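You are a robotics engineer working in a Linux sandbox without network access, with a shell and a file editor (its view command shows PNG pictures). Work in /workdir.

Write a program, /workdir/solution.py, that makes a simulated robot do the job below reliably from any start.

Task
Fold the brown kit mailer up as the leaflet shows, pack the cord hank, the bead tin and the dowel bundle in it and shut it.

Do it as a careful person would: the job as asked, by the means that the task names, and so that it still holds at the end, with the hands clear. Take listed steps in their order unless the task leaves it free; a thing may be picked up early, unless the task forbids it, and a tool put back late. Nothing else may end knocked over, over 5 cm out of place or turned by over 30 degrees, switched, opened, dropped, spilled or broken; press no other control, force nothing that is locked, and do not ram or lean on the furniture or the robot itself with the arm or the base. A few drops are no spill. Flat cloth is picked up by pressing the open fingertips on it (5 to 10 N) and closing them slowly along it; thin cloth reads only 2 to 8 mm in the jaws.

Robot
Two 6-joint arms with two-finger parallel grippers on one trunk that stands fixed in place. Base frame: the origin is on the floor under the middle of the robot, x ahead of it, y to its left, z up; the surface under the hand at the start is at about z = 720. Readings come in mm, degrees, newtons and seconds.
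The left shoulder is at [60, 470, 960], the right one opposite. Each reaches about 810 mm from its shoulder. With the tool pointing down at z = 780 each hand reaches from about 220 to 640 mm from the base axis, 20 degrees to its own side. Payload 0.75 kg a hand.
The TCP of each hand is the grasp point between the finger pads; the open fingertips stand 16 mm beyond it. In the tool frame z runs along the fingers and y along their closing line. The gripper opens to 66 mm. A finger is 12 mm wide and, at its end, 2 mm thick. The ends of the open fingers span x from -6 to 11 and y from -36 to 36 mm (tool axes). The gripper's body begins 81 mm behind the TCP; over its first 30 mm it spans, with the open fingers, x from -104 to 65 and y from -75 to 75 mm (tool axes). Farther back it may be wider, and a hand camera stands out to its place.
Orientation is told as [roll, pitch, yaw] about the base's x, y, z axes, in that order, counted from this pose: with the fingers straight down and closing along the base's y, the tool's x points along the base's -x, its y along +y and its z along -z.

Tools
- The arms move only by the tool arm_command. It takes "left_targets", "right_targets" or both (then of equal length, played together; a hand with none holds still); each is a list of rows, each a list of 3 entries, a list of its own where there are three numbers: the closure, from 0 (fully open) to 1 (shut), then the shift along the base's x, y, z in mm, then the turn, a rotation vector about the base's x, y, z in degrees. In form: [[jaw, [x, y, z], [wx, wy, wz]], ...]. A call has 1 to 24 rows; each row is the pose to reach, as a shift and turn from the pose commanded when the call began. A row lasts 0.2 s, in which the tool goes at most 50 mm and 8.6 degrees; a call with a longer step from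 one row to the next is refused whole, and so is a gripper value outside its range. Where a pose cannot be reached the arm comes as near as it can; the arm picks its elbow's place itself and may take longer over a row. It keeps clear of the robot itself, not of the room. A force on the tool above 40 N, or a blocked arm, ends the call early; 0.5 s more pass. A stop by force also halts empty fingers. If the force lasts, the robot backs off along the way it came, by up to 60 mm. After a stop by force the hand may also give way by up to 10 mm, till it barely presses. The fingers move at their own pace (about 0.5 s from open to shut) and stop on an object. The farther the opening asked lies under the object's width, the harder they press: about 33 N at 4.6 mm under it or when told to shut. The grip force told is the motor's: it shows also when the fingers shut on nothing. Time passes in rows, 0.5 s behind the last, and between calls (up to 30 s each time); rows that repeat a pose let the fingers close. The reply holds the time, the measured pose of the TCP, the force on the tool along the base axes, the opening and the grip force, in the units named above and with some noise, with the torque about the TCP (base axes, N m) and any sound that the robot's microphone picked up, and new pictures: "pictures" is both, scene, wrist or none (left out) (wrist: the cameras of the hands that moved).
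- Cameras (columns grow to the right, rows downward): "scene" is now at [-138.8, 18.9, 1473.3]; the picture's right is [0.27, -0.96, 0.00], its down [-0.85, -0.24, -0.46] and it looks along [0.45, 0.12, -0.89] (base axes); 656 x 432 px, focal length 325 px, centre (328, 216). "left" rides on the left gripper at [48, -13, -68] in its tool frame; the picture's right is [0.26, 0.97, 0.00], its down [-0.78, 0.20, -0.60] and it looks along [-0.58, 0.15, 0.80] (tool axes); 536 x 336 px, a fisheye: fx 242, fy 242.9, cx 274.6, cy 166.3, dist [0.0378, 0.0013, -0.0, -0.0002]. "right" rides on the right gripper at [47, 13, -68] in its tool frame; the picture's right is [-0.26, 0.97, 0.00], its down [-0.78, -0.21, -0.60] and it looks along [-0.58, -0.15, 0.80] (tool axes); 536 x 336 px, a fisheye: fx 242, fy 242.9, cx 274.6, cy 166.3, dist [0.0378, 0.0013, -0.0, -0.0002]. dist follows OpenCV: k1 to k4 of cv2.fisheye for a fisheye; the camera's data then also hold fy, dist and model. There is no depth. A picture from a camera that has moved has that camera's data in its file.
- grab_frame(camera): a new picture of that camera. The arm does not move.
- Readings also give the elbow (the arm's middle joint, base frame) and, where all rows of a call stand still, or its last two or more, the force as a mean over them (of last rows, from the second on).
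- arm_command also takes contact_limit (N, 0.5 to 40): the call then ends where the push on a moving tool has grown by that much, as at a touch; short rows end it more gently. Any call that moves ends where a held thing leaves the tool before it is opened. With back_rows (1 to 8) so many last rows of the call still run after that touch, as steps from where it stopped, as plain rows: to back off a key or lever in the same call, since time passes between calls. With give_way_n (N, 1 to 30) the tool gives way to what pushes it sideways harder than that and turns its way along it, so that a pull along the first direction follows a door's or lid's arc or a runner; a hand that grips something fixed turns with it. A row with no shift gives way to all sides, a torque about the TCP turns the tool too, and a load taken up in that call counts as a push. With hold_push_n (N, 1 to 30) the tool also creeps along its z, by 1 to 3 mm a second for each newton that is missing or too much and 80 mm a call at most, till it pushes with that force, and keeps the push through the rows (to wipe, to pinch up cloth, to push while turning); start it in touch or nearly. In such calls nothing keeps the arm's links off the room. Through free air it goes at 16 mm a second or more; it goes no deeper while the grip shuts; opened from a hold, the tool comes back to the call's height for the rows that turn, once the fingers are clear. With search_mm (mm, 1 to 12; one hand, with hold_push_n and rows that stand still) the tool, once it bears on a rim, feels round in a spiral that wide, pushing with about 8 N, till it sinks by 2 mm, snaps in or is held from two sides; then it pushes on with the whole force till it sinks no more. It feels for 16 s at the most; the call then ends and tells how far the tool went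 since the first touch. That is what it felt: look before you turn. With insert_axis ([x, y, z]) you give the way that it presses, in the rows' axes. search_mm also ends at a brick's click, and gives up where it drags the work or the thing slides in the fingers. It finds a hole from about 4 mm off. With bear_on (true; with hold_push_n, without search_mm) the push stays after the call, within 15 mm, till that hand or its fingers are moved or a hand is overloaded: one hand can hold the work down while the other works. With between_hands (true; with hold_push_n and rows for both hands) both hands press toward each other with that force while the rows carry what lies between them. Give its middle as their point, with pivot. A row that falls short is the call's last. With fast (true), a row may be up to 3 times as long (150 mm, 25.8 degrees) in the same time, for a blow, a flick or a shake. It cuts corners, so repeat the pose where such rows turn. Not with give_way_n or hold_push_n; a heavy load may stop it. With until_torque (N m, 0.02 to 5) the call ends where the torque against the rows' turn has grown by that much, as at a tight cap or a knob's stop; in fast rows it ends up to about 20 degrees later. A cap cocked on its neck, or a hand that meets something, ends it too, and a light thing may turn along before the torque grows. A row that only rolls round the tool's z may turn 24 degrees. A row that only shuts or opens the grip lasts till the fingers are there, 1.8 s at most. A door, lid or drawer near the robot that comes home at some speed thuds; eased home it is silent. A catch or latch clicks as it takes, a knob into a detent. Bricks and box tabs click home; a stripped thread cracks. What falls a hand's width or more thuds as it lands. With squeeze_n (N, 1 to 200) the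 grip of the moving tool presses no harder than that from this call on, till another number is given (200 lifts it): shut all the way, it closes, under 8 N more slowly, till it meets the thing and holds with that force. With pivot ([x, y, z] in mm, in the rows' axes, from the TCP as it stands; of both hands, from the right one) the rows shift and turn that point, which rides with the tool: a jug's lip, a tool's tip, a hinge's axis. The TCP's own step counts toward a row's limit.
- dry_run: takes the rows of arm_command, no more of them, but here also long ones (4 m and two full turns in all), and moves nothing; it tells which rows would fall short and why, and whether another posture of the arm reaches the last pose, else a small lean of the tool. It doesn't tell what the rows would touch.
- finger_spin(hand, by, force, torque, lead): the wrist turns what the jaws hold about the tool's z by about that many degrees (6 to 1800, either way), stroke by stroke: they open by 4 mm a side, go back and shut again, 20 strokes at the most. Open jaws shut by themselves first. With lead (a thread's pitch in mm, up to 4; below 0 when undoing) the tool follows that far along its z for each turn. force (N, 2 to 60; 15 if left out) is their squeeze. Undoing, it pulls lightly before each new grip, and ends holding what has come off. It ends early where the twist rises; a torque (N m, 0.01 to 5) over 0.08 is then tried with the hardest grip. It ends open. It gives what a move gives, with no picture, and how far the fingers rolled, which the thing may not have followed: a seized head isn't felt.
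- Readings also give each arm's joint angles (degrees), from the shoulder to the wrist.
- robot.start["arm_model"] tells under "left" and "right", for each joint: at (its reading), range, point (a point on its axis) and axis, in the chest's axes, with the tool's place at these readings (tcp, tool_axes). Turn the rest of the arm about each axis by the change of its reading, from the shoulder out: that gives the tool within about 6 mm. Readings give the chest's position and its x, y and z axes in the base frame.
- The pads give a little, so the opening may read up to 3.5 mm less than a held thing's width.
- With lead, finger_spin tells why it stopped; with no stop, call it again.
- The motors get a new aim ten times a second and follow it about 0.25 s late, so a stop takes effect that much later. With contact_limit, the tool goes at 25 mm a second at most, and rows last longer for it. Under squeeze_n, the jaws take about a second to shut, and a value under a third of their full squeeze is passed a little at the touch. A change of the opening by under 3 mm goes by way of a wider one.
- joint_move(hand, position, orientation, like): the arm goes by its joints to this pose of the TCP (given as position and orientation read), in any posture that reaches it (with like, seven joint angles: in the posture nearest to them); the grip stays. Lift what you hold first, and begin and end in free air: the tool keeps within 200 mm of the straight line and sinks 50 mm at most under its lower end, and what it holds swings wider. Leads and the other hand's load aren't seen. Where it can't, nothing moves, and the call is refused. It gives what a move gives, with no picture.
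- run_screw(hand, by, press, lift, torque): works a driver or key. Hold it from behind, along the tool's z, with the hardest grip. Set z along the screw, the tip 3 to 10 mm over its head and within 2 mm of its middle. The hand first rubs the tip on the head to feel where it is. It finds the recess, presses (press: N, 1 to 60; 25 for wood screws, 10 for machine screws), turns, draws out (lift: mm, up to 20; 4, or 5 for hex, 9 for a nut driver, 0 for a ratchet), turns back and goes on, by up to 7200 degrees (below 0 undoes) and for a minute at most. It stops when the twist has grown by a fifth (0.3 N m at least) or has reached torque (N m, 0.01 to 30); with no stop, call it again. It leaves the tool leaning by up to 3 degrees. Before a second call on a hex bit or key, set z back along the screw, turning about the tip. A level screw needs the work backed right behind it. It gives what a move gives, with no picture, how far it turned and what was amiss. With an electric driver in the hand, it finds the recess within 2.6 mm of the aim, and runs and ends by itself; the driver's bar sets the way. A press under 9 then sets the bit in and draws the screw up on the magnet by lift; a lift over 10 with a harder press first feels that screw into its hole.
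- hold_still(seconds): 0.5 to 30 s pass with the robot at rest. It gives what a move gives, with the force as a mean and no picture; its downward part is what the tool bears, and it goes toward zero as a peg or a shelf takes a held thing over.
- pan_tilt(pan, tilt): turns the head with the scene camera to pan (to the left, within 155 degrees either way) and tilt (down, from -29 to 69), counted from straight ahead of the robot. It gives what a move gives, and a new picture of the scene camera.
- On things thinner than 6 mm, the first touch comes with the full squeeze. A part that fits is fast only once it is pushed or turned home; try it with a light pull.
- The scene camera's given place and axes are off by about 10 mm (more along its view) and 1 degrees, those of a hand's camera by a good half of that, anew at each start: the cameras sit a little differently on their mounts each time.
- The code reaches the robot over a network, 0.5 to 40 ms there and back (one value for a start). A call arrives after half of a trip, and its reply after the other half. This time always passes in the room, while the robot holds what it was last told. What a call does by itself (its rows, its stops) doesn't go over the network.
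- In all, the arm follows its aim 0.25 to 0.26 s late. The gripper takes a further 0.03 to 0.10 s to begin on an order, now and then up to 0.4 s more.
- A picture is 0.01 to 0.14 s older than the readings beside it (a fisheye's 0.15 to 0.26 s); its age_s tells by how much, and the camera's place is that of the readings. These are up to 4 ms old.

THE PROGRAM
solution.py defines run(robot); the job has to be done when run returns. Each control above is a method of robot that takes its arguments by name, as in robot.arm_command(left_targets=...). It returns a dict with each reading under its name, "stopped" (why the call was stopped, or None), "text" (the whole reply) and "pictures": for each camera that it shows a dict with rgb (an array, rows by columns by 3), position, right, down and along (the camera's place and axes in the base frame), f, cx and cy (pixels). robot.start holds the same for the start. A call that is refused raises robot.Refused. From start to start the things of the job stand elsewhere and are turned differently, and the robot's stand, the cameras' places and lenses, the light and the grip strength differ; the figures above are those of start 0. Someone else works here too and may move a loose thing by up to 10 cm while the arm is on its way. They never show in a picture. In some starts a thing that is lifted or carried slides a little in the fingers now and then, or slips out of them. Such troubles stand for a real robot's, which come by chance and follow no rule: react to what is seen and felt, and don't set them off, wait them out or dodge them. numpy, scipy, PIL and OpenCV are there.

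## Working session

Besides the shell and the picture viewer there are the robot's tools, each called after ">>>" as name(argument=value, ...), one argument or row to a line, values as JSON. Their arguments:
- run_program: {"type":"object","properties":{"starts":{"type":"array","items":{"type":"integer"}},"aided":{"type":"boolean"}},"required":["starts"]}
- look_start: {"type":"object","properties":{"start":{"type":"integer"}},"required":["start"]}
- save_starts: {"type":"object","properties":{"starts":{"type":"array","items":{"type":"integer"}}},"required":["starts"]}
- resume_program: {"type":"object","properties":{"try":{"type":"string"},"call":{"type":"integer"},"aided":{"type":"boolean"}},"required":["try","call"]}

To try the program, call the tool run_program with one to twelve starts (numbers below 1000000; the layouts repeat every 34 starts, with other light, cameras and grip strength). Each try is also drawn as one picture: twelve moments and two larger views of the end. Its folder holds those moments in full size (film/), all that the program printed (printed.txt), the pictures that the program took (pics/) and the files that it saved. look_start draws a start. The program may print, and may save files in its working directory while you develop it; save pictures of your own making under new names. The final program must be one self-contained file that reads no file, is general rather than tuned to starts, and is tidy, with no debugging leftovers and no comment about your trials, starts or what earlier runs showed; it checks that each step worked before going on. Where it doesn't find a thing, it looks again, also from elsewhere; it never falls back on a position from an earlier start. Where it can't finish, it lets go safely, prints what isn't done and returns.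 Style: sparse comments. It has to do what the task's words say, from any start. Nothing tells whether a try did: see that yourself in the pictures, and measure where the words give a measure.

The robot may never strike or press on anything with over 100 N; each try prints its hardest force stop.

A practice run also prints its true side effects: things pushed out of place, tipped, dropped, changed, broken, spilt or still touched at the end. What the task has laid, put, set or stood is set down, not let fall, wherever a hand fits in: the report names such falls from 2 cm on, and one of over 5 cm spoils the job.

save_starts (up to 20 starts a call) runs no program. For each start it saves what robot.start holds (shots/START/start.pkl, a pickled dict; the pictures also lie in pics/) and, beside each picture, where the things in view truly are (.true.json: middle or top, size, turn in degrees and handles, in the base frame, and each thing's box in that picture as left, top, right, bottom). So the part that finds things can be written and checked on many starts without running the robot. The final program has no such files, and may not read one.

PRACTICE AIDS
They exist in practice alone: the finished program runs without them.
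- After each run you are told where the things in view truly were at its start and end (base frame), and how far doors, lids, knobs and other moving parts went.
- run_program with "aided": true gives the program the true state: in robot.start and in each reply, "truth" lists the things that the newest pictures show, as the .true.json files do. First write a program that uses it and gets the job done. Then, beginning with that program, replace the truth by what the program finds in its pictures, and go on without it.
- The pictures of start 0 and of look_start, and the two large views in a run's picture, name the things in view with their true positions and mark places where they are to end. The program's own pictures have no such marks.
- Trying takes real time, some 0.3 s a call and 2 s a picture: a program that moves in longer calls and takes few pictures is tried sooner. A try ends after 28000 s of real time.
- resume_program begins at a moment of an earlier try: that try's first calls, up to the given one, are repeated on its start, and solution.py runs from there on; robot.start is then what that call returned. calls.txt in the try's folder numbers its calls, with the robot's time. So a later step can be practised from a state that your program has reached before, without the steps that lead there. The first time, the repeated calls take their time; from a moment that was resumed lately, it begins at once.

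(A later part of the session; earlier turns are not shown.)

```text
truly, parts that move: brown kit mailer left inner wall turns from 90 (shut) to 0 (open) degrees: 0 at the start, 0 to 109.4 on the way, 89.6 at the end; brown kit mailer left wall top turns from 90 (shut) to 0 (open) degrees: 0 at the start, -0.8 to 91.4 on the way, 89.7 at the end; brown kit mailer left back ear turns from 90 (shut) to 0 (open) degrees: 0 at the start, -16.5 to 144.3 on the way, 89.5 at the end; brown kit mailer left outer wall turns from 90 (shut) to 0 (open) degrees: -0 at the start, -0.5 to 91.6 on the way, 89.5 at the end; brown kit mailer left lid wing turns from 90 (shut) to 0 (open) degrees: 0 at the start, -0.8 to 156.9 on the way, 93 at the end; brown kit mailer right lid wing turns from 90 (shut) to 0 (open) degrees: 0 at the start, -17.6 to 151.3 on the way, 89.5 at the end; brown kit mailer left front ear turns from 90 (shut) to 0 (open) degrees: -0 at the start, -11.7 to 157.1 on the way, 89.5 at the end; brown kit mailer right back ear turns from 90 (shut) to 0 (open) degrees: 0 at the start, -16.5 to 141 on the way, 89.4 at the end
slide the mailer into place: stopped in row 5 (right hand): the force on the tool passed its limit at 40 N (the readings are from after the stop); the commanded pose is now the measured one
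roll the right wall: stopped in row 4 (left hand): the force on the tool passed its limit at 40 N (the readings are from after the stop); the commanded pose is now the measured one
The mailer is folded, packed and shut.

start 4102: the program ran to its end; ended at 1327 s after 527 calls; force stops 0; side effects: none; picture: runs/102_start4102/film.png
truly, at the start (base frame, mm): brown kit mailer middle [255.0, 64.0, 721.0], turned -98.0 degrees; cord hank middle [516.0, 271.0, 730.0], turned 108.0 degrees; brown kit mailer inside top [259.0, 63.0, 723.0], turned -98.0 degrees; bead tin middle [438.0, 381.0, 730.0], turned 69.0 degrees; dowel bundle middle [486.0, -170.0, 728.0], turned 23.0 degrees; green cord peg middle [492.0, 518.0, 730.0], turned -90.0 degrees; brown kit mailer left lid wing middle [433.0, 143.0, 721.0], turned to 0.0 degrees (shut 90.0, open 0.0); yellow cord peg middle [327.0, 467.0, 730.0], turned -90.0 degrees; brown kit mailer left back ear middle [352.0, 165.0, 721.0], turned to 0.0 degrees (shut 90.0, open 0.0); brown kit mailer left inner wall middle [282.0, 249.0, 721.0], turned to 0.0 degrees (shut 90.0, open 0.0); brown kit mailer left wall top middle [277.0, 217.0, 721.0], turned to 0.0 degrees (shut 90.0, open 0.0); green swag cord middle [422.0, 560.0, 725.0]; brown kit mailer right back ear middle [320.0, -60.0, 721.0], turned to 0.0 degrees (shut 90.0, open 0.0); brown kit mailer right outer wall middle [238.0, -57.0, 721.0], turned to -0.0 degrees (shut 90.0, open 0.0); brown kit mailer back wall middle [338.0, 52.0, 721.0], turned to -0.0 degrees (shut 90.0, open 0.0); brown kit mailer right wall top middle [233.0, -89.0, 721.0], turned to 0.0 degrees (shut 90.0, open 0.0)
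truly, at the end (base frame, mm): brown kit mailer left wall top middle [386.0, 110.0, 779.0], turned to 93.6 degrees (shut 90.0, open 0.0); brown kit mailer right wall top middle [399.0, -70.0, 780.0], turned to 90.2 degrees (shut 90.0, open 0.0); brown kit mailer left outer wall middle [386.0, 113.0, 751.0], turned to 89.5 degrees (shut 90.0, open 0.0); brown kit mailer left lid wing middle [387.0, 101.0, 756.0], turned to 93.0 degrees (shut 90.0, open 0.0); brown kit mailer left inner wall middle [386.0, 106.0, 751.0], turned to 85.7 degrees (shut 90.0, open 0.0); brown kit mailer right lid wing middle [399.0, -61.0, 756.0], turned to 92.2 degrees (shut 90.0, open 0.0); brown kit mailer right outer wall middle [399.0, -73.0, 751.0], turned to 89.5 degrees (shut 90.0, open 0.0); brown kit mailer right inner wall middle [399.0, -66.0, 751.0], turned to 89.1 degrees (shut 90.0, open 0.0); brown kit mailer lid middle [393.0, 20.0, 777.0], turned to 91.2 degrees (shut 90.0, open 0.0); brown kit mailer front wall middle [338.0, 16.0, 750.0], turned to 89.1 degrees (shut 90.0, open 0.0); brown kit mailer back wall middle [446.0, 24.0, 751.0], turned to 91.3 degrees (shut 90.0, open 0.0); yellow cord peg middle [327.0, 467.0, 730.0], turned -90.0 degrees; mailer leaflet middle [708.0, 76.0, 838.0], turned -90.0 degrees; yellow swag cord middle [239.0, 535.0, 724.0]; green cord peg middle [492.0, 518.0, 730.0], turned -90.0 degrees; green swag cord middle [422.0, 560.0, 725.0]
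truly, parts that move: brown kit mailer left lid wing turns from 90 (shut) to 0 (open) degrees: 0 at the start, 0 to 156.9 on the way, 93 at the end; brown kit mailer left back ear turns from 90 (shut) to 0 (open) degrees: 0 at the start, -18.9 to 143.8 on the way, 89.5 at the end; brown kit mailer left inner wall turns from 90 (shut) to 0 (open) degrees: 0 at the start, 0 to 105.5 on the way, 85.7 at the end; brown kit mailer left wall top turns from 90 (shut) to 0 (open) degrees: 0 at the start, -1 to 96.1 on the way, 93.6 at the end; brown kit mailer right back ear turns from 90 (shut) to 0 (open) degrees: 0 at the start, -18.9 to 145.2 on the way, 89.4 at the end; brown kit mailer right outer wall turns from 90 (shut) to 0 (open) degrees: -0 at the start, -2.6 to 90.5 on the way, 89.5 at the end; brown kit mailer back wall turns from 90 (shut) to 0 (open) degrees: -0 at the start, -0 to 96.2 on the way, 91.3 at the end; brown kit mailer right wall top turns from 90 (shut) to 0 (open) degrees: 0 at the start, -0.7 to 98.1 on the way, 90.2 at the end
pack the dowel bundle: the dowel bundle is not in the fingers
pack the dowel bundle: stopped in row 9 (right hand): the held thing left the tool; the commanded pose is now the measured one
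The mailer is folded, packed and shut.

start 4103: the program ran to its end; ended at 1203 s after 498 calls; force stops 0; side effects: none; picture: runs/102_start4103/film.png
truly, at the start (base frame, mm): brown kit mailer middle [282.0, 138.0, 721.0], turned -102.0 degrees; cord hank middle [528.0, 389.0, 730.0], turned 69.0 degrees; brown kit mailer inside top [286.0, 138.0, 723.0], turned -102.0 degrees; bead tin middle [433.0, 296.0, 730.0], turned -180.0 degrees; dowel bundle middle [438.0, -190.0, 728.0], turned 140.0 degrees; brown kit mailer left inner wall middle [320.0, 321.0, 721.0], turned to 0.0 degrees (shut 90.0, open 0.0); yellow cord peg middle [327.0, 467.0, 730.0], turned -90.0 degrees; brown kit mailer left wall top middle [313.0, 290.0, 721.0], turned to 0.0 degrees (shut 90.0, open 0.0); brown kit mailer left back ear middle [385.0, 233.0, 721.0], turned to 0.0 degrees (shut 90.0, open 0.0); brown kit mailer left outer wall middle [307.0, 258.0, 721.0], turned to -0.0 degrees (shut 90.0, open 0.0); green cord peg middle [492.0, 518.0, 730.0], turned -90.0 degrees; green swag cord middle [422.0, 560.0, 725.0]; brown kit mailer left lid wing middle [464.0, 206.0, 721.0], turned to 0.0 degrees (shut 90.0, open 0.0); brown kit mailer left front ear middle [225.0, 266.0, 721.0], turned to -0.0 degrees (shut 90.0, open 0.0); brown kit mailer right outer wall middle [256.0, 19.0, 721.0], turned to -0.0 degrees (shut 90.0, open 0.0); brown kit mailer right wall top middle [250.0, -13.0, 721.0], turned to 0.0 degrees (shut 90.0, open 0.0)
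truly, at the end (base frame, mm): brown kit mailer left wall top middle [401.0, 104.0, 780.0], turned to 89.9 degrees (shut 90.0, open 0.0); brown kit mailer right wall top middle [415.0, -75.0, 780.0], turned to 88.9 degrees (shut 90.0, open 0.0); brown kit mailer left lid wing middle [403.0, 96.0, 756.0], turned to 90.6 degrees (shut 90.0, open 0.0); brown kit mailer left outer wall middle [401.0, 108.0, 751.0], turned to 89.5 degrees (shut 90.0, open 0.0); brown kit mailer left inner wall middle [402.0, 101.0, 751.0], turned to 89.4 degrees (shut 90.0, open 0.0); brown kit mailer right lid wing middle [415.0, -68.0, 756.0], turned to 88.9 degrees (shut 90.0, open 0.0); brown kit mailer right outer wall middle [416.0, -79.0, 751.0], turned to 89.5 degrees (shut 90.0, open 0.0); brown kit mailer right inner wall middle [415.0, -72.0, 751.0], turned to 90.4 degrees (shut 90.0, open 0.0); brown kit mailer lid middle [409.0, 15.0, 777.0], turned to 91.1 degrees (shut 90.0, open 0.0); brown kit mailer front wall middle [354.0, 10.0, 750.0], turned to 89.1 degrees (shut 90.0, open 0.0); brown kit mailer back wall middle [462.0, 19.0, 751.0], turned to 91.3 degrees (shut 90.0, open 0.0); yellow cord peg middle [327.0, 467.0, 730.0], turned -90.0 degrees; mailer leaflet middle [709.0, 70.0, 838.0], turned -90.0 degrees; yellow swag cord middle [239.0, 535.0, 724.0]; green cord peg middle [492.0, 518.0, 730.0], turned -90.0 degrees; green swag cord middle [422.0, 560.0, 725.0]
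truly, parts that move: brown kit mailer left inner wall turns from 90 (shut) to 0 (open) degrees: 0 at the start, 0 to 114.2 on the way, 89.4 at the end; brown kit mailer left wall top turns from 90 (shut) to 0 (open) degrees: 0 at the start, -0.9 to 94.4 on the way, 89.9 at the end; brown kit mailer left back ear turns from 90 (shut) to 0 (open) degrees: 0 at the start, -19.6 to 143.4 on the way, 89.4 at the end; brown kit mailer left outer wall turns from 90 (shut) to 0 (open) degrees: -0 at the start, -0.8 to 90.6 on the way, 89.5 at the end; brown kit mailer left lid wing turns from 90 (shut) to 0 (open) degrees: 0 at the start, -0.8 to 153 on the way, 90.6 at the end; brown kit mailer left front ear turns from 90 (shut) to 0 (open) degrees: -0 at the start, -12 to 150.9 on the way, 89.5 at the end; brown kit mailer right outer wall turns from 90 (shut) to 0 (open) degrees: -0 at the start, -0.7 to 90.7 on the way, 89.5 at the end; brown kit mailer right wall top turns from 90 (shut) to 0 (open) degrees: 0 at the start, -1.6 to 94.5 on the way, 88.9 at the end
The mailer is folded, packed and shut.

start 4105: the program ran to its end; ended at 1205 s after 498 calls; force stops 0; side effects: none; picture: runs/102_start4105/film.png
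truly, at the start (base frame, mm): brown kit mailer middle [284.0, -128.0, 721.0], turned -68.0 degrees; cord hank middle [343.0, 106.0, 730.0], turned 11.0 degrees; brown kit mailer inside top [288.0, -126.0, 723.0], turned -68.0 degrees; bead tin middle [357.0, 203.0, 730.0], turned 9.0 degrees; dowel bundle middle [443.0, -347.0, 728.0], turned -121.0 degrees; brown kit mailer right back ear middle [403.0, -202.0, 721.0], turned to 0.0 degrees (shut 90.0, open 0.0); brown kit mailer right wall top middle [343.0, -271.0, 721.0], turned to 0.0 degrees (shut 90.0, open 0.0); brown kit mailer right outer wall middle [331.0, -241.0, 721.0], turned to -0.0 degrees (shut 90.0, open 0.0); brown kit mailer right inner wall middle [355.0, -301.0, 721.0], turned to 0.0 degrees (shut 90.0, open 0.0); brown kit mailer right lid wing middle [476.0, -161.0, 721.0], turned to 0.0 degrees (shut 90.0, open 0.0); brown kit mailer left lid wing middle [398.0, 30.0, 721.0], turned to 0.0 degrees (shut 90.0, open 0.0); brown kit mailer left back ear middle [317.0, 8.0, 721.0], turned to 0.0 degrees (shut 90.0, open 0.0); brown kit mailer back wall middle [361.0, -97.0, 721.0], turned to -0.0 degrees (shut 90.0, open 0.0); brown kit mailer right front ear middle [252.0, -264.0, 721.0], turned to -0.0 degrees (shut 90.0, open 0.0); brown kit mailer lid middle [437.0, -66.0, 721.0], turned to -0.0 degrees (shut 90.0, open 0.0); brown kit mailer left inner wall middle [214.0, 45.0, 721.0], turned to 0.0 degrees (shut 90.0, open 0.0)
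truly, at the end (base frame, mm): brown kit mailer left wall top middle [401.0, 70.0, 780.0], turned to 89.4 degrees (shut 90.0, open 0.0); brown kit mailer right wall top middle [413.0, -110.0, 780.0], turned to 90.4 degrees (shut 90.0, open 0.0); brown kit mailer left lid wing middle [403.0, 61.0, 756.0], turned to 91.6 degrees (shut 90.0, open 0.0); brown kit mailer left outer wall middle [401.0, 73.0, 751.0], turned to 89.5 degrees (shut 90.0, open 0.0); brown kit mailer left inner wall middle [402.0, 66.0, 751.0], turned to 89.9 degrees (shut 90.0, open 0.0); brown kit mailer right lid wing middle [413.0, -101.0, 756.0], turned to 91.4 degrees (shut 90.0, open 0.0); brown kit mailer right outer wall middle [413.0, -113.0, 751.0], turned to 89.5 degrees (shut 90.0, open 0.0); brown kit mailer right inner wall middle [412.0, -106.0, 751.0], turned to 88.9 degrees (shut 90.0, open 0.0); brown kit mailer lid middle [407.0, -20.0, 777.0], turned to 91.1 degrees (shut 90.0, open 0.0); brown kit mailer front wall middle [353.0, -23.0, 750.0], turned to 89.1 degrees (shut 90.0, open 0.0); brown kit mailer tuck flap middle [356.0, -23.0, 750.0], turned to 88.5 degrees (shut 90.0, open 0.0); brown kit mailer back wall middle [460.0, -17.0, 751.0], turned to 91.3 degrees (shut 90.0, open 0.0); yellow cord peg middle [327.0, 317.0, 730.0], turned -90.0 degrees; yellow swag cord middle [239.0, 385.0, 724.0]; green cord peg middle [492.0, 368.0, 730.0], turned -90.0 degrees; green swag cord middle [422.0, 410.0, 725.0]
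truly, parts that move: brown kit mailer right back ear turns from 90 (shut) to 0 (open) degrees: 0 at the start, -15 to 145.3 on the way, 89.4 at the end; brown kit mailer right wall top turns from 90 (shut) to 0 (open) degrees: 0 at the start, -0.8 to 96.7 on the way, 90.4 at the end; brown kit mailer right outer wall turns from 90 (shut) to 0 (open) degrees: -0 at the start, -0.4 to 90.9 on the way, 89.5 at the end; brown kit mailer right inner wall turns from 90 (shut) to 0 (open) degrees: 0 at the start, 0 to 109.4 on the way, 88.9 at the end; brown kit mailer right lid wing turns from 90 (shut) to 0 (open) degrees: 0 at the start, -15.9 to 154.2 on the way, 91.4 at the end; brown kit mailer left lid wing turns from 90 (shut) to 0 (open) degrees: 0 at the start, -1.5 to 154.7 on the way, 91.6 at the end; brown kit mailer left back ear turns from 90 (shut) to 0 (open) degrees: 0 at the start, -15 to 148.4 on the way, 89.5 at the end; brown kit mailer back wall turns from 90 (shut) to 0 (open) degrees: -0 at the start, -0 to 95.4 on the way, 91.3 at the end
The mailer is folded, packed and shut.

start 4106: the program ran to its end; ended at 1361 s after 541 calls; force stops 0; side effects: none; picture: runs/102_start4106/film.png
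truly, at the start (base frame, mm): brown kit mailer middle [314.0, 117.0, 721.0], turned -109.0 degrees; cord hank middle [503.0, 351.0, 730.0], turned -163.0 degrees; brown kit mailer inside top [318.0, 115.0, 723.0], turned -109.0 degrees; bead tin middle [530.0, 276.0, 730.0], turned 162.0 degrees; dowel bundle middle [463.0, -222.0, 728.0], turned 103.0 degrees; brown kit mailer right wall top middle [263.0, -30.0, 721.0], turned to 0.0 degrees (shut 90.0, open 0.0); brown kit mailer right inner wall middle [253.0, -60.0, 721.0], turned to 0.0 degrees (shut 90.0, open 0.0); brown kit mailer right outer wall middle [274.0, 1.0, 721.0], turned to -0.0 degrees (shut 90.0, open 0.0); brown kit mailer left inner wall middle [375.0, 293.0, 721.0], turned to 0.0 degrees (shut 90.0, open 0.0); brown kit mailer right back ear middle [354.0, -18.0, 721.0], turned to 0.0 degrees (shut 90.0, open 0.0); brown kit mailer left wall top middle [365.0, 263.0, 721.0], turned to 0.0 degrees (shut 90.0, open 0.0); brown kit mailer right front ear middle [200.0, 36.0, 721.0], turned to -0.0 degrees (shut 90.0, open 0.0); yellow cord peg middle [377.0, 467.0, 730.0], turned -90.0 degrees; brown kit mailer left outer wall middle [354.0, 232.0, 721.0], turned to -0.0 degrees (shut 90.0, open 0.0); brown kit mailer left back ear middle [429.0, 197.0, 721.0], turned to 0.0 degrees (shut 90.0, open 0.0); brown kit mailer right lid wing middle [436.0, -35.0, 721.0], turned to 0.0 degrees (shut 90.0, open 0.0)
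truly, at the end (base frame, mm): brown kit mailer left wall top middle [419.0, 111.0, 779.0], turned to 91.4 degrees (shut 90.0, open 0.0); brown kit mailer right wall top middle [433.0, -69.0, 779.0], turned to 92.5 degrees (shut 90.0, open 0.0); brown kit mailer right lid wing middle [433.0, -59.0, 756.0], turned to 93.9 degrees (shut 90.0, open 0.0); brown kit mailer right outer wall middle [433.0, -72.0, 751.0], turned to 89.5 degrees (shut 90.0, open 0.0); brown kit mailer left lid wing middle [420.0, 102.0, 756.0], turned to 92.2 degrees (shut 90.0, open 0.0); brown kit mailer left outer wall middle [418.0, 114.0, 751.0], turned to 89.5 degrees (shut 90.0, open 0.0); brown kit mailer right inner wall middle [433.0, -65.0, 751.0], turned to 86.8 degrees (shut 90.0, open 0.0); brown kit mailer left inner wall middle [419.0, 107.0, 751.0], turned to 87.9 degrees (shut 90.0, open 0.0); brown kit mailer lid middle [426.0, 21.0, 777.0], turned to 91.2 degrees (shut 90.0, open 0.0); brown kit mailer front wall middle [372.0, 17.0, 750.0], turned to 89.1 degrees (shut 90.0, open 0.0); brown kit mailer back wall middle [479.0, 25.0, 751.0], turned to 91.3 degrees (shut 90.0, open 0.0); yellow cord peg middle [377.0, 467.0, 730.0], turned -90.0 degrees; yellow swag cord middle [289.0, 535.0, 724.0]; mailer leaflet middle [759.0, 70.0, 838.0], turned -90.0 degrees; green cord peg middle [542.0, 518.0, 730.0], turned -90.0 degrees
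truly, parts that move: brown kit mailer right wall top turns from 90 (shut) to 0 (open) degrees: 0 at the start, -0.6 to 98 on the way, 92.5 at the end; brown kit mailer right inner wall turns from 90 (shut) to 0 (open) degrees: 0 at the start, 0 to 109.3 on the way, 86.8 at the end; brown kit mailer right outer wall turns from 90 (shut) to 0 (open) degrees: -0 at the start, -9.5 to 90.5 on the way, 89.5 at the end; brown kit mailer left inner wall turns from 90 (shut) to 0 (open) degrees: 0 at the start, 0 to 108.4 on the way, 87.9 at the end; brown kit mailer right back ear turns from 90 (shut) to 0 (open) degrees: 0 at the start, -18.4 to 149.1 on the way, 89.5 at the end; brown kit mailer left wall top turns from 90 (shut) to 0 (open) degrees: 0 at the start, -0.8 to 97.8 on the way, 91.4 at the end; brown kit mailer right front ear turns from 90 (shut) to 0 (open) degrees: -0 at the start, -24.5 to 150.7 on the way, 89.5 at the end; brown kit mailer left outer wall turns from 90 (shut) to 0 (open) degrees: -0 at the start, -0.1 to 90.6 on the way, 89.5 at the end
roll the right wall: a flap slid off the right fingertip
roll the right wall: a flap slid off the right fingertip
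roll the right wall: a flap slid off the right fingertip
The mailer is folded, packed and shut.

start 4109: the program ran to its end; ended at 1292 s after 513 calls; force stops 0; side effects: none; picture: runs/102_start4109/film.png
truly, at the start (base frame, mm): brown kit mailer middle [320.0, 11.0, 721.0], turned -120.0 degrees; cord hank middle [424.0, 289.0, 730.0], turned -149.0 degrees; brown kit mailer inside top [324.0, 9.0, 723.0], turned -120.0 degrees; bead tin middle [257.0, 243.0, 730.0], turned -170.0 degrees; dowel bundle middle [370.0, -285.0, 728.0], turned 78.0 degrees; brown kit mailer left inner wall middle [415.0, 172.0, 721.0], turned to 0.0 degrees (shut 90.0, open 0.0); brown kit mailer left wall top middle [398.0, 145.0, 721.0], turned to 0.0 degrees (shut 90.0, open 0.0); brown kit mailer right back ear middle [334.0, -129.0, 721.0], turned to 0.0 degrees (shut 90.0, open 0.0); brown kit mailer left outer wall middle [382.0, 117.0, 721.0], turned to -0.0 degrees (shut 90.0, open 0.0); brown kit mailer left front ear middle [307.0, 150.0, 721.0], turned to -0.0 degrees (shut 90.0, open 0.0); brown kit mailer right outer wall middle [259.0, -95.0, 721.0], turned to -0.0 degrees (shut 90.0, open 0.0); brown kit mailer right wall top middle [242.0, -123.0, 721.0], turned to 0.0 degrees (shut 90.0, open 0.0); brown kit mailer back wall middle [392.0, -31.0, 721.0], turned to -0.0 degrees (shut 90.0, open 0.0); brown kit mailer right lid wing middle [411.0, -162.0, 721.0], turned to 0.0 degrees (shut 90.0, open 0.0); brown kit mailer right inner wall middle [226.0, -150.0, 721.0], turned to 0.0 degrees (shut 90.0, open 0.0); brown kit mailer left back ear middle [448.0, 68.0, 721.0], turned to 0.0 degrees (shut 90.0, open 0.0)
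truly, at the end (base frame, mm): brown kit mailer left wall top middle [394.0, 107.0, 779.0], turned to 92.9 degrees (shut 90.0, open 0.0); brown kit mailer right wall top middle [410.0, -72.0, 780.0], turned to 88.8 degrees (shut 90.0, open 0.0); brown kit mailer left lid wing middle [396.0, 98.0, 756.0], turned to 92.8 degrees (shut 90.0, open 0.0); brown kit mailer left outer wall middle [394.0, 111.0, 751.0], turned to 89.5 degrees (shut 90.0, open 0.0); brown kit mailer left inner wall middle [395.0, 104.0, 751.0], turned to 86.4 degrees (shut 90.0, open 0.0); brown kit mailer right lid wing middle [410.0, -64.0, 756.0], turned to 91.3 degrees (shut 90.0, open 0.0); brown kit mailer right outer wall middle [410.0, -76.0, 751.0], turned to 89.5 degrees (shut 90.0, open 0.0); brown kit mailer right inner wall middle [410.0, -68.0, 751.0], turned to 90.5 degrees (shut 90.0, open 0.0); brown kit mailer lid middle [403.0, 18.0, 777.0], turned to 91.2 degrees (shut 90.0, open 0.0); brown kit mailer front wall middle [348.0, 13.0, 750.0], turned to 89.1 degrees (shut 90.0, open 0.0); brown kit mailer back wall middle [455.0, 22.0, 751.0], turned to 91.3 degrees (shut 90.0, open 0.0); yellow cord peg middle [327.0, 417.0, 730.0], turned -90.0 degrees; yellow swag cord middle [239.0, 485.0, 724.0]; green cord peg middle [492.0, 468.0, 730.0], turned -90.0 degrees; green swag cord middle [422.0, 510.0, 725.0]; mailer leaflet middle [711.0, 21.0, 838.0], turned -90.0 degrees
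truly, parts that move: brown kit mailer left inner wall turns from 90 (shut) to 0 (open) degrees: 0 at the start, 0 to 111.5 on the way, 86.4 at the end; brown kit mailer left wall top turns from 90 (shut) to 0 (open) degrees: 0 at the start, -0.8 to 98 on the way, 92.9 at the end; brown kit mailer right back ear turns from 90 (shut) to 0 (open) degrees: 0 at the start, -18.5 to 145 on the way, 89.5 at the end; brown kit mailer left outer wall turns from 90 (shut) to 0 (open) degrees: -0 at the start, -0.6 to 90.6 on the way, 89.5 at the end; brown kit mailer left front ear turns from 90 (shut) to 0 (open) degrees: -0 at the start, -18.8 to 151.9 on the way, 89.5 at the end; brown kit mailer right outer wall turns from 90 (shut) to 0 (open) degrees: -0 at the start, -8.6 to 90.6 on the way, 89.5 at the end; brown kit mailer right wall top turns from 90 (shut) to 0 (open) degrees: 0 at the start, -0.7 to 98.2 on the way, 88.8 at the end; brown kit mailer back wall turns from 90 (shut) to 0 (open) degrees: -0 at the start, -0 to 95 on the way, 91.3 at the end
The mailer is folded, packed and shut.

start 4110: the program ran to its end; ended at 1242 s after 493 calls; force stops 0; side effects: none; picture: runs/102_start4110/film.png
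truly, at the start (base frame, mm): brown kit mailer middle [300.0, 156.0, 721.0], turned -123.0 degrees; cord hank middle [501.0, 425.0, 730.0], turned 30.0 degrees; brown kit mailer inside top [303.0, 154.0, 723.0], turned -123.0 degrees; bead tin middle [509.0, 316.0, 730.0], turned -41.0 degrees; dowel bundle middle [479.0, -193.0, 728.0], turned 166.0 degrees; yellow cord peg middle [327.0, 467.0, 730.0], turned -90.0 degrees; brown kit mailer right lid wing middle [382.0, -20.0, 721.0], turned to 0.0 degrees (shut 90.0, open 0.0); brown kit mailer right back ear middle [307.0, 17.0, 721.0], turned to 0.0 degrees (shut 90.0, open 0.0); green swag cord middle [422.0, 560.0, 725.0]; green cord peg middle [492.0, 518.0, 730.0], turned -90.0 degrees; brown kit mailer lid middle [438.0, 67.0, 721.0], turned to -0.0 degrees (shut 90.0, open 0.0); brown kit mailer back wall middle [370.0, 111.0, 721.0], turned to -0.0 degrees (shut 90.0, open 0.0); yellow cord peg middle [327.0, 603.0, 730.0], turned -90.0 degrees; yellow swag cord middle [239.0, 535.0, 724.0]; brown kit mailer right outer wall middle [233.0, 54.0, 721.0], turned to -0.0 degrees (shut 90.0, open 0.0); brown kit mailer left inner wall middle [402.0, 313.0, 721.0], turned to 0.0 degrees (shut 90.0, open 0.0)
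truly, at the end (base frame, mm): brown kit mailer left wall top middle [399.0, 106.0, 780.0], turned to 88.7 degrees (shut 90.0, open 0.0); brown kit mailer right wall top middle [414.0, -74.0, 780.0], turned to 89.4 degrees (shut 90.0, open 0.0); brown kit mailer left lid wing middle [400.0, 97.0, 756.0], turned to 91.2 degrees (shut 90.0, open 0.0); brown kit mailer left outer wall middle [399.0, 109.0, 751.0], turned to 89.5 degrees (shut 90.0, open 0.0); brown kit mailer left inner wall middle [399.0, 102.0, 751.0], turned to 90.6 degrees (shut 90.0, open 0.0); brown kit mailer right outer wall middle [415.0, -77.0, 751.0], turned to 89.5 degrees (shut 90.0, open 0.0); brown kit mailer right lid wing middle [414.0, -63.0, 756.0], turned to 96.1 degrees (shut 90.0, open 0.0); brown kit mailer right inner wall middle [414.0, -70.0, 751.0], turned to 89.9 degrees (shut 90.0, open 0.0); brown kit mailer lid middle [407.0, 16.0, 777.0], turned to 91.1 degrees (shut 90.0, open 0.0); brown kit mailer front wall middle [352.0, 11.0, 750.0], turned to 89.1 degrees (shut 90.0, open 0.0); brown kit mailer tuck flap middle [355.0, 12.0, 750.0], turned to 88.5 degrees (shut 90.0, open 0.0); brown kit mailer back wall middle [460.0, 21.0, 751.0], turned to 91.3 degrees (shut 90.0, open 0.0); yellow cord peg middle [327.0, 467.0, 730.0], turned -90.0 degrees; mailer leaflet middle [709.0, 70.0, 838.0], turned -90.0 degrees; yellow swag cord middle [239.0, 535.0, 724.0]; green cord peg middle [492.0, 518.0, 730.0], turned -90.0 degrees
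truly, parts that move: brown kit mailer right lid wing turns from 90 (shut) to 0 (open) degrees: 0 at the start, -16.7 to 161.9 on the way, 96.1 at the end; brown kit mailer right back ear turns from 90 (shut) to 0 (open) degrees: 0 at the start, -18 to 147.2 on the way, 89.5 at the end; brown kit mailer lid turns from 90 (shut) to 0 (open) degrees: -0 at the start, -4.7 to 91.2 on the way, 91.1 at the end; brown kit mailer back wall turns from 90 (shut) to 0 (open) degrees: -0 at the start, -0.1 to 96.7 on the way, 91.3 at the end; brown kit mailer right outer wall turns from 90 (shut) to 0 (open) degrees: -0 at the start, -1.1 to 91 on the way, 89.5 at the end; brown kit mailer left inner wall turns from 90 (shut) to 0 (open) degrees: 0 at the start, -0.5 to 109 on the way, 90.6 at the end; brown kit mailer left front ear turns from 90 (shut) to 0 (open) degrees: -0 at the start, -8.4 to 153.5 on the way, 89.5 at the end; brown kit mailer left wall top turns from 90 (shut) to 0 (open) degrees: 0 at the start, -0.9 to 91.9 on the way, 88.7 at the end
roll the right wall: a flap slid off the right fingertip
The mailer is folded, packed and shut.

start 4111: the program ran to its end; ended at 1180 s after 485 calls; force stops 0; side effects: none; picture: runs/102_start4111/film.png
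truly, at the start (base frame, mm): brown kit mailer middle [348.0, 32.0, 721.0], turned -75.0 degrees; cord hank middle [410.0, 279.0, 730.0], turned 98.0 degrees; brown kit mailer inside top [351.0, 34.0, 723.0], turned -75.0 degrees; bead tin middle [482.0, 324.0, 730.0], turned -30.0 degrees; dowel bundle middle [538.0, -269.0, 728.0], turned 158.0 degrees; brown kit mailer right outer wall middle [380.0, -86.0, 721.0], turned to -0.0 degrees (shut 90.0, open 0.0); brown kit mailer right front ear middle [299.0, -99.0, 721.0], turned to -0.0 degrees (shut 90.0, open 0.0); brown kit mailer right wall top middle [389.0, -117.0, 721.0], turned to 0.0 degrees (shut 90.0, open 0.0); brown kit mailer right inner wall middle [397.0, -147.0, 721.0], turned to 0.0 degrees (shut 90.0, open 0.0); brown kit mailer right back ear middle [456.0, -55.0, 721.0], turned to 0.0 degrees (shut 90.0, open 0.0); brown kit mailer front wall middle [268.0, 10.0, 721.0], turned to 0.0 degrees (shut 90.0, open 0.0); brown kit mailer back wall middle [428.0, 55.0, 721.0], turned to -0.0 degrees (shut 90.0, open 0.0); brown kit mailer left back ear middle [396.0, 164.0, 721.0], turned to 0.0 degrees (shut 90.0, open 0.0); brown kit mailer left wall top middle [306.0, 182.0, 721.0], turned to 0.0 degrees (shut 90.0, open 0.0); brown kit mailer right lid wing middle [534.0, -23.0, 721.0], turned to 0.0 degrees (shut 90.0, open 0.0); brown kit mailer left inner wall middle [298.0, 212.0, 721.0], turned to 0.0 degrees (shut 90.0, open 0.0)
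truly, at the end (base frame, mm): brown kit mailer left wall top middle [399.0, 89.0, 779.0], turned to 93.2 degrees (shut 90.0, open 0.0); brown kit mailer right wall top middle [411.0, -91.0, 780.0], turned to 88.8 degrees (shut 90.0, open 0.0); brown kit mailer left outer wall middle [399.0, 92.0, 751.0], turned to 89.5 degrees (shut 90.0, open 0.0); brown kit mailer left lid wing middle [401.0, 80.0, 756.0], turned to 93.6 degrees (shut 90.0, open 0.0); brown kit mailer left inner wall middle [400.0, 85.0, 751.0], turned to 86.0 degrees (shut 90.0, open 0.0); brown kit mailer right outer wall middle [412.0, -94.0, 751.0], turned to 89.5 degrees (shut 90.0, open 0.0); brown kit mailer right lid wing middle [411.0, -81.0, 756.0], turned to 94.2 degrees (shut 90.0, open 0.0); brown kit mailer right inner wall middle [411.0, -87.0, 751.0], turned to 90.5 degrees (shut 90.0, open 0.0); brown kit mailer lid middle [406.0, -1.0, 777.0], turned to 91.2 degrees (shut 90.0, open 0.0); brown kit mailer front wall middle [351.0, -5.0, 750.0], turned to 89.1 degrees (shut 90.0, open 0.0); brown kit mailer tuck flap middle [354.0, -4.0, 749.0], turned to 88.4 degrees (shut 90.0, open 0.0); brown kit mailer back wall middle [459.0, 3.0, 751.0], turned to 91.3 degrees (shut 90.0, open 0.0); yellow cord peg middle [377.0, 417.0, 730.0], turned -90.0 degrees; yellow swag cord middle [289.0, 485.0, 724.0]; green cord peg middle [542.0, 468.0, 730.0], turned -90.0 degrees; green swag cord middle [472.0, 510.0, 725.0]
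truly, parts that move: brown kit mailer right outer wall turns from 90 (shut) to 0 (open) degrees: -0 at the start, -1 to 90.5 on the way, 89.5 at the end; brown kit mailer right front ear turns from 90 (shut) to 0 (open) degrees: -0 at the start, -17.7 to 152.1 on the way, 89.5 at the end; brown kit mailer right wall top turns from 90 (shut) to 0 (open) degrees: 0 at the start, -0.7 to 92.9 on the way, 88.8 at the end; brown kit mailer right inner wall turns from 90 (shut) to 0 (open) degrees: 0 at the start, 0 to 108.8 on the way, 90.5 at the end; brown kit mailer right back ear turns from 90 (shut) to 0 (open) degrees: 0 at the start, -18.6 to 143.4 on the way, 89.4 at the end; brown kit mailer front wall turns from 90 (shut) to 0 (open) degrees: 0 at the start, 0 to 143.9 on the way, 89.1 at the end; brown kit mailer back wall turns from 90 (shut) to 0 (open) degrees: -0 at the start, -0.1 to 95.6 on the way, 91.3 at the end; brown kit mailer left back ear turns from 90 (shut) to 0 (open) degrees: 0 at the start, -18.6 to 143.2 on the way, 89.5 at the end
lift the lid: a flap slid off the right fingertip
The mailer is folded, packed and shut.

start 4113: the program ran to its end; ended at 1244 s after 503 calls; force stops 1, the hardest at 40 N; side effects: none; picture: runs/102_start4113/film.png
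truly, at the start (base frame, mm): brown kit mailer middle [244.0, 111.0, 721.0], turned -78.0 degrees; cord hank middle [540.0, 274.0, 730.0], turned 102.0 degrees; brown kit mailer inside top [248.0, 112.0, 723.0], turned -78.0 degrees; bead tin middle [416.0, 349.0, 730.0], turned -45.0 degrees; dowel bundle middle [434.0, -171.0, 728.0], turned -32.0 degrees; brown kit mailer right back ear middle [348.0, 17.0, 721.0], turned to 0.0 degrees (shut 90.0, open 0.0); brown kit mailer right wall top middle [277.0, -40.0, 721.0], turned to 0.0 degrees (shut 90.0, open 0.0); brown kit mailer right outer wall middle [270.0, -9.0, 721.0], turned to -0.0 degrees (shut 90.0, open 0.0); brown kit mailer right inner wall middle [284.0, -72.0, 721.0], turned to 0.0 degrees (shut 90.0, open 0.0); brown kit mailer right lid wing middle [428.0, 45.0, 721.0], turned to 0.0 degrees (shut 90.0, open 0.0); yellow cord peg middle [327.0, 417.0, 730.0], turned -90.0 degrees; brown kit mailer back wall middle [326.0, 129.0, 721.0], turned to -0.0 degrees (shut 90.0, open 0.0); green swag cord middle [422.0, 510.0, 725.0]; green cord peg middle [492.0, 468.0, 730.0], turned -90.0 degrees; brown kit mailer right front ear middle [189.0, -18.0, 721.0], turned to -0.0 degrees (shut 90.0, open 0.0); brown kit mailer lid middle [405.0, 146.0, 721.0], turned to -0.0 degrees (shut 90.0, open 0.0)
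truly, at the end (base frame, mm): brown kit mailer left wall top middle [401.0, 102.0, 779.0], turned to 92.2 degrees (shut 90.0, open 0.0); brown kit mailer right wall top middle [419.0, -78.0, 779.0], turned to 90.7 degrees (shut 90.0, open 0.0); brown kit mailer left lid wing middle [402.0, 93.0, 756.0], turned to 91.3 degrees (shut 90.0, open 0.0); brown kit mailer left outer wall middle [401.0, 105.0, 751.0], turned to 89.5 degrees (shut 90.0, open 0.0); brown kit mailer left inner wall middle [401.0, 98.0, 751.0], turned to 87.1 degrees (shut 90.0, open 0.0); brown kit mailer right lid wing middle [419.0, -69.0, 756.0], turned to 93.1 degrees (shut 90.0, open 0.0); brown kit mailer right outer wall middle [419.0, -81.0, 751.0], turned to 89.5 degrees (shut 90.0, open 0.0); brown kit mailer right inner wall middle [419.0, -74.0, 751.0], turned to 88.6 degrees (shut 90.0, open 0.0); brown kit mailer lid middle [410.0, 12.0, 777.0], turned to 91.2 degrees (shut 90.0, open 0.0); brown kit mailer front wall middle [356.0, 6.0, 750.0], turned to 89.1 degrees (shut 90.0, open 0.0); brown kit mailer back wall middle [463.0, 17.0, 751.0], turned to 91.3 degrees (shut 90.0, open 0.0); yellow cord peg middle [327.0, 417.0, 730.0], turned -90.0 degrees; yellow swag cord middle [239.0, 485.0, 724.0]; green cord peg middle [492.0, 468.0, 730.0], turned -90.0 degrees; mailer leaflet middle [709.0, 20.0, 838.0], turned -90.0 degrees; green swag cord middle [422.0, 510.0, 725.0]
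truly, parts that move: brown kit mailer right back ear turns from 90 (shut) to 0 (open) degrees: 0 at the start, -19.8 to 146.1 on the way, 89.5 at the end; brown kit mailer right wall top turns from 90 (shut) to 0 (open) degrees: 0 at the start, -1 to 97.6 on the way, 90.7 at the end; brown kit mailer right outer wall turns from 90 (shut) to 0 (open) degrees: -0 at the start, -0.8 to 90.8 on the way, 89.5 at the end; brown kit mailer right inner wall turns from 90 (shut) to 0 (open) degrees: 0 at the start, 0 to 101.1 on the way, 88.6 at the end; brown kit mailer right lid wing turns from 90 (shut) to 0 (open) degrees: 0 at the start, -15.4 to 156.9 on the way, 93.1 at the end; brown kit mailer back wall turns from 90 (shut) to 0 (open) degrees: -0 at the start, -0.1 to 98.1 on the way, 91.3 at the end; brown kit mailer right front ear turns from 90 (shut) to 0 (open) degrees: -0 at the start, -16.5 to 150.5 on the way, 89.5 at the end; brown kit mailer lid turns from 90 (shut) to 0 (open) degrees: -0 at the start, -4.9 to 91.2 on the way, 91.2 at the end
slide the mailer into place: stopped in row 4 (left hand): the force on the tool passed its limit at 40 N (the readings are from after the stop); the commanded pose is now the measured one
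pack the dowel bundle: stopped in row 5 (right hand): the held thing left the tool; the commanded pose is now the measured one
The mailer is folded, packed and shut.

start 4080: the program ran to its end; ended at 1288 s after 502 calls; force stops 0; side effects: none; picture: runs/102_start4080/film.png
truly, at the start (base frame, mm): brown kit mailer middle [267.0, 48.0, 721.0], turned -91.0 degrees; cord hank middle [363.0, 245.0, 730.0], turned 143.0 degrees; brown kit mailer inside top [271.0, 48.0, 723.0], turned -91.0 degrees; bead tin middle [518.0, 270.0, 730.0], turned -143.0 degrees; dowel bundle middle [355.0, -247.0, 728.0], turned 6.0 degrees; yellow cord peg middle [327.0, 367.0, 730.0], turned -90.0 degrees; brown kit mailer left inner wall middle [271.0, 234.0, 721.0], turned to 0.0 degrees (shut 90.0, open 0.0); brown kit mailer left back ear middle [352.0, 160.0, 721.0], turned to 0.0 degrees (shut 90.0, open 0.0); brown kit mailer left wall top middle [271.0, 203.0, 721.0], turned to 0.0 degrees (shut 90.0, open 0.0); brown kit mailer left lid wing middle [435.0, 147.0, 721.0], turned to 0.0 degrees (shut 90.0, open 0.0); brown kit mailer left outer wall middle [270.0, 170.0, 721.0], turned to -0.0 degrees (shut 90.0, open 0.0); green cord peg middle [492.0, 418.0, 730.0], turned -90.0 degrees; green swag cord middle [422.0, 460.0, 725.0]; yellow swag cord middle [239.0, 435.0, 724.0]; brown kit mailer left front ear middle [188.0, 163.0, 721.0], turned to -0.0 degrees (shut 90.0, open 0.0); brown kit mailer back wall middle [351.0, 46.0, 721.0], turned to -0.0 degrees (shut 90.0, open 0.0)
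truly, at the end (base frame, mm): brown kit mailer left wall top middle [380.0, 122.0, 780.0], turned to 89.6 degrees (shut 90.0, open 0.0); brown kit mailer right wall top middle [413.0, -55.0, 780.0], turned to 90.4 degrees (shut 90.0, open 0.0); brown kit mailer left lid wing middle [382.0, 114.0, 756.0], turned to 88.9 degrees (shut 90.0, open 0.0); brown kit mailer left outer wall middle [380.0, 125.0, 751.0], turned to 89.5 degrees (shut 90.0, open 0.0); brown kit mailer left inner wall middle [381.0, 118.0, 751.0], turned to 89.7 degrees (shut 90.0, open 0.0); brown kit mailer right lid wing middle [412.0, -48.0, 756.0], turned to 88.9 degrees (shut 90.0, open 0.0); brown kit mailer right outer wall middle [413.0, -59.0, 751.0], turned to 89.5 degrees (shut 90.0, open 0.0); brown kit mailer right inner wall middle [412.0, -52.0, 751.0], turned to 88.9 degrees (shut 90.0, open 0.0); brown kit mailer lid middle [397.0, 33.0, 777.0], turned to 91.0 degrees (shut 90.0, open 0.0); brown kit mailer front wall middle [343.0, 24.0, 750.0], turned to 89.1 degrees (shut 90.0, open 0.0); brown kit mailer tuck flap middle [346.0, 24.0, 750.0], turned to 88.5 degrees (shut 90.0, open 0.0); brown kit mailer back wall middle [449.0, 43.0, 751.0], turned to 91.3 degrees (shut 90.0, open 0.0); yellow cord peg middle [327.0, 367.0, 730.0], turned -90.0 degrees; yellow swag cord middle [239.0, 435.0, 724.0]; green cord peg middle [492.0, 418.0, 730.0], turned -90.0 degrees; green swag cord middle [422.0, 460.0, 725.0]
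truly, parts that move: brown kit mailer left inner wall turns from 90 (shut) to 0 (open) degrees: 0 at the start, 0 to 109.5 on the way, 89.7 at the end; brown kit mailer left back ear turns from 90 (shut) to 0 (open) degrees: 0 at the start, -18.7 to 140.5 on the way, 89.5 at the end; brown kit mailer left wall top turns from 90 (shut) to 0 (open) degrees: 0 at the start, -1.2 to 97.8 on the way, 89.6 at the end; brown kit mailer left lid wing turns from 90 (shut) to 0 (open) degrees: 0 at the start, -1.8 to 149.2 on the way, 88.9 at the end; brown kit mailer left outer wall turns from 90 (shut) to 0 (open) degrees: -0 at the start, -1.1 to 90.5 on the way, 89.5 at the end; brown kit mailer left front ear turns from 90 (shut) to 0 (open) degrees: -0 at the start, -14.8 to 148.2 on the way, 89.5 at the end; brown kit mailer back wall turns from 90 (shut) to 0 (open) degrees: -0 at the start, -0.1 to 97.4 on the way, 91.3 at the end; brown kit mailer right inner wall turns from 90 (shut) to 0 (open) degrees: 0 at the start, 0 to 109.1 on the way, 88.9 at the end
The mailer is folded, packed and shut.
```

```bash
cd /workdir; cat dev/ends.py
```

```text
# for each try of a run: the left hand's view of the open box before the lid comes down, and of the shut box
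import sys,glob,cv2,numpy as np
tiles=[]
for d in sorted(glob.glob('/workdir/runs/%s_*'%sys.argv[1])):
    L=sorted(glob.glob(d+'/pics/*_left.png'),key=lambda f:int(f.split('/')[-1].split('_')[0]))
    R=sorted(glob.glob(d+'/pics/*_right.png'),key=lambda f:int(f.split('/')[-1].split('_')[0]))
    ims=[cv2.imread(f)[20:250,130:400] for f in (L[-2],R[-2],L[-1])]
    ims=[np.uint8(255*np.clip(i/np.percentile(i,97),0,1)**.7) for i in ims]
    t=np.hstack(ims); cv2.putText(t,d.split('start')[-1],(4,20),0,.7,(0,255,255),2); tiles.append(t)
while len(tiles)%2: tiles.append(tiles[0]*0)
cv2.imwrite('/workdir/tmp/ends_%s.png'%sys.argv[1],np.vstack([np.hstack(tiles[i:i+2]) for i in range(0,len(tiles),2)]))
```

```bash
cd /workdir; sed -i 's/(L\[-2\],R\[-2\],L\[-1\])/(L[-3],R[-3],L[-1])/' dev/ends.py; python3 dev/ends.py 102
```

```text
(no output)
```

View /workdir/tmp/ends_102.png

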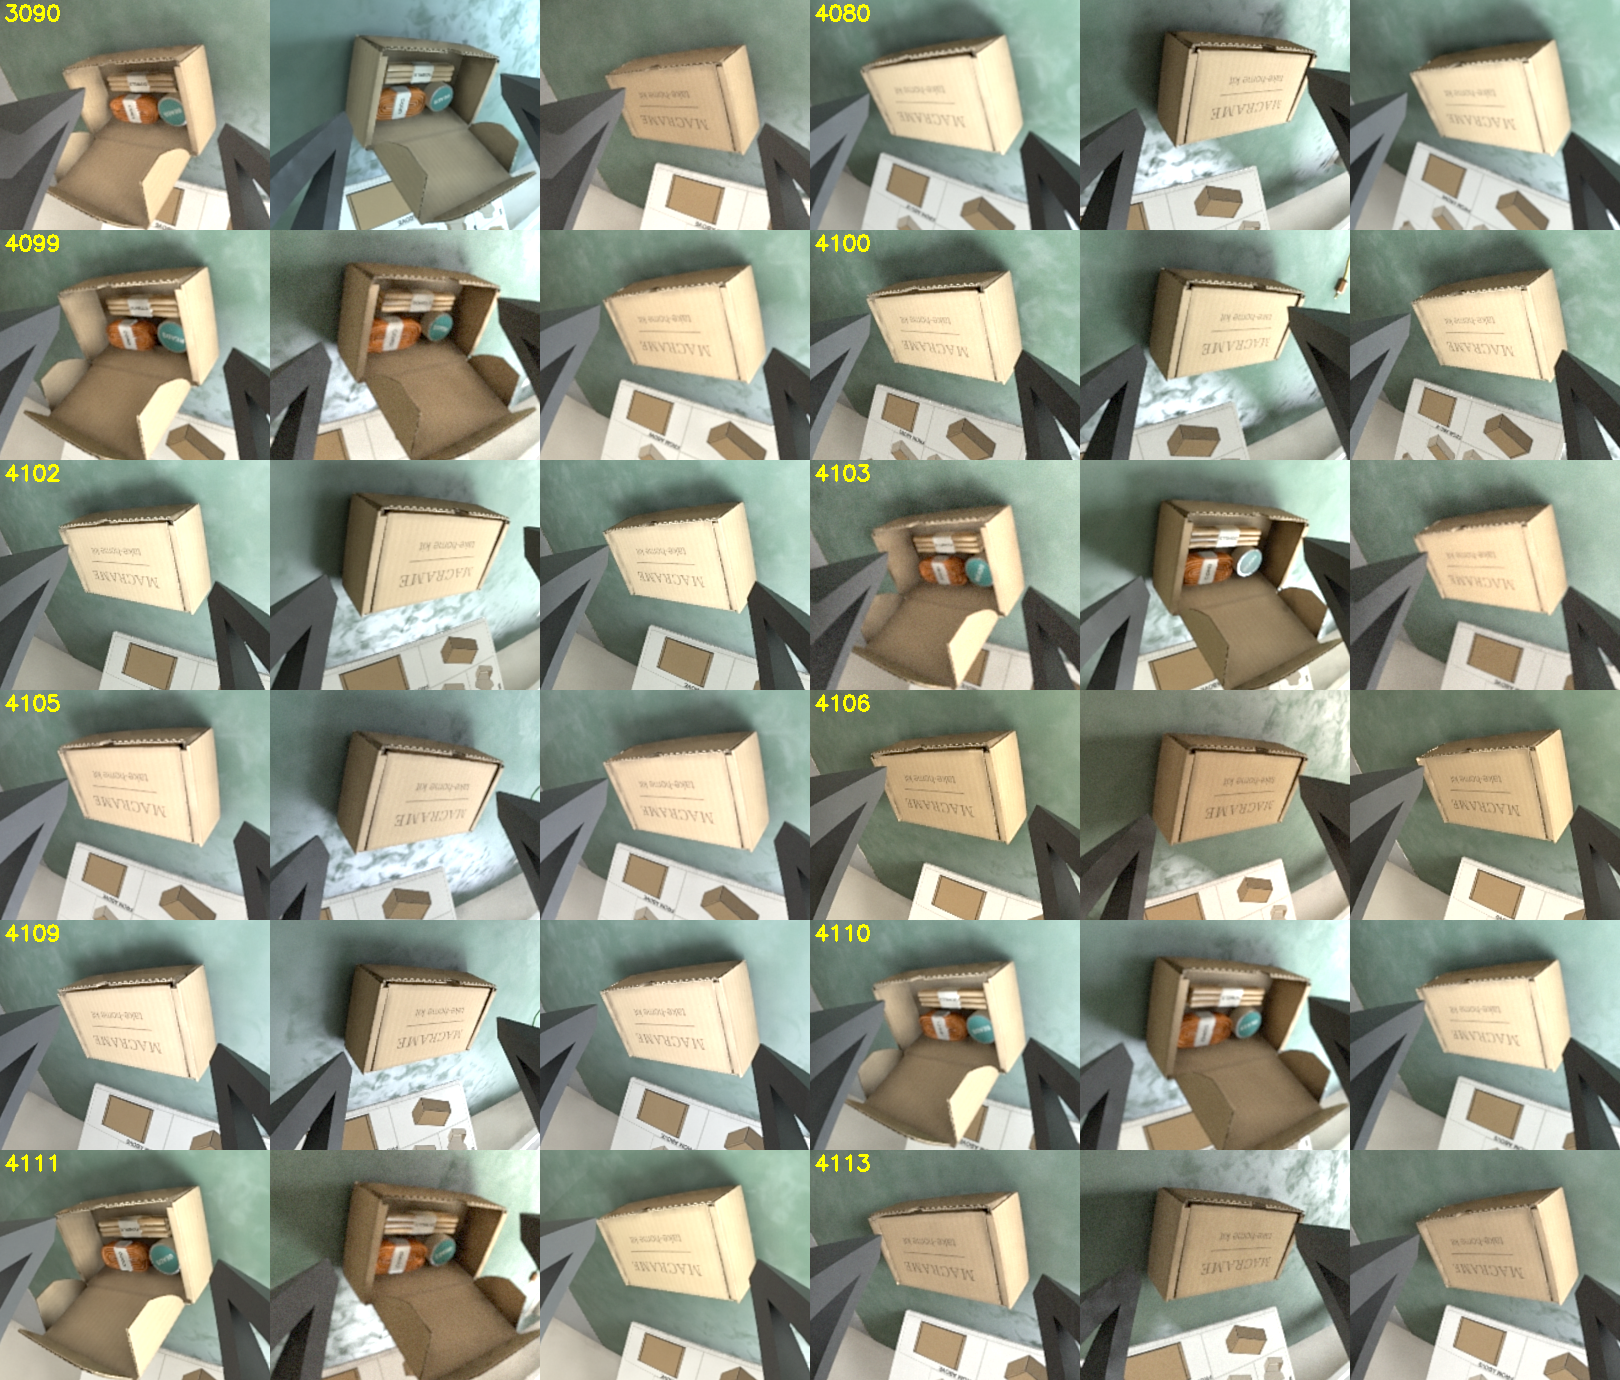

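```bash
cd /workdir; cat > dev/ends.py <<'E'
# for each try of a run: the last views of the open box before the lid comes down, and of the shut box
import sys,glob,cv2,numpy as np
tiles=[]
def orange(f):
    i=np.float32(cv2.imread(f)[70:180,190:350]); return ((i[...,2]>1.7*i[...,1])&(i[...,2]>2.4*i[...,0])&(i[...,2]>50)).sum()
for d in sorted(glob.glob('/workdir/runs/%s_*'%sys.argv[1])):
    L=sorted(glob.glob(d+'/pics/*_left.png'),key=lambda f:int(f.split('/')[-1].split('_')[0]))
    k=next((k for k in range(2,9) if orange(L[-k])>40),5)
    ims=[cv2.imread(f)[20:250,130:400] for f in (L[-k],L[-k].replace('left','right'),L[-1])]
    ims=[np.uint8(255*np.clip(i/np.percentile(i,97),0,1)**.7) for i in ims]
    t=np.hstack(ims); cv2.putText(t,'%s -%d'%(d.split('start')[-1],k),(4,20),0,.7,(0,255,255),2); tiles.append(t)
while len(tiles)%2: tiles.append(tiles[0]*0)
cv2.imwrite('/workdir/tmp/ends_%s.png'%sys.argv[1],np.vstack([np.hstack(tiles[i:i+2]) for i in range(0,len(tiles),2)]))
E
python3 dev/ends.py 102
```

```text
(no output)
```

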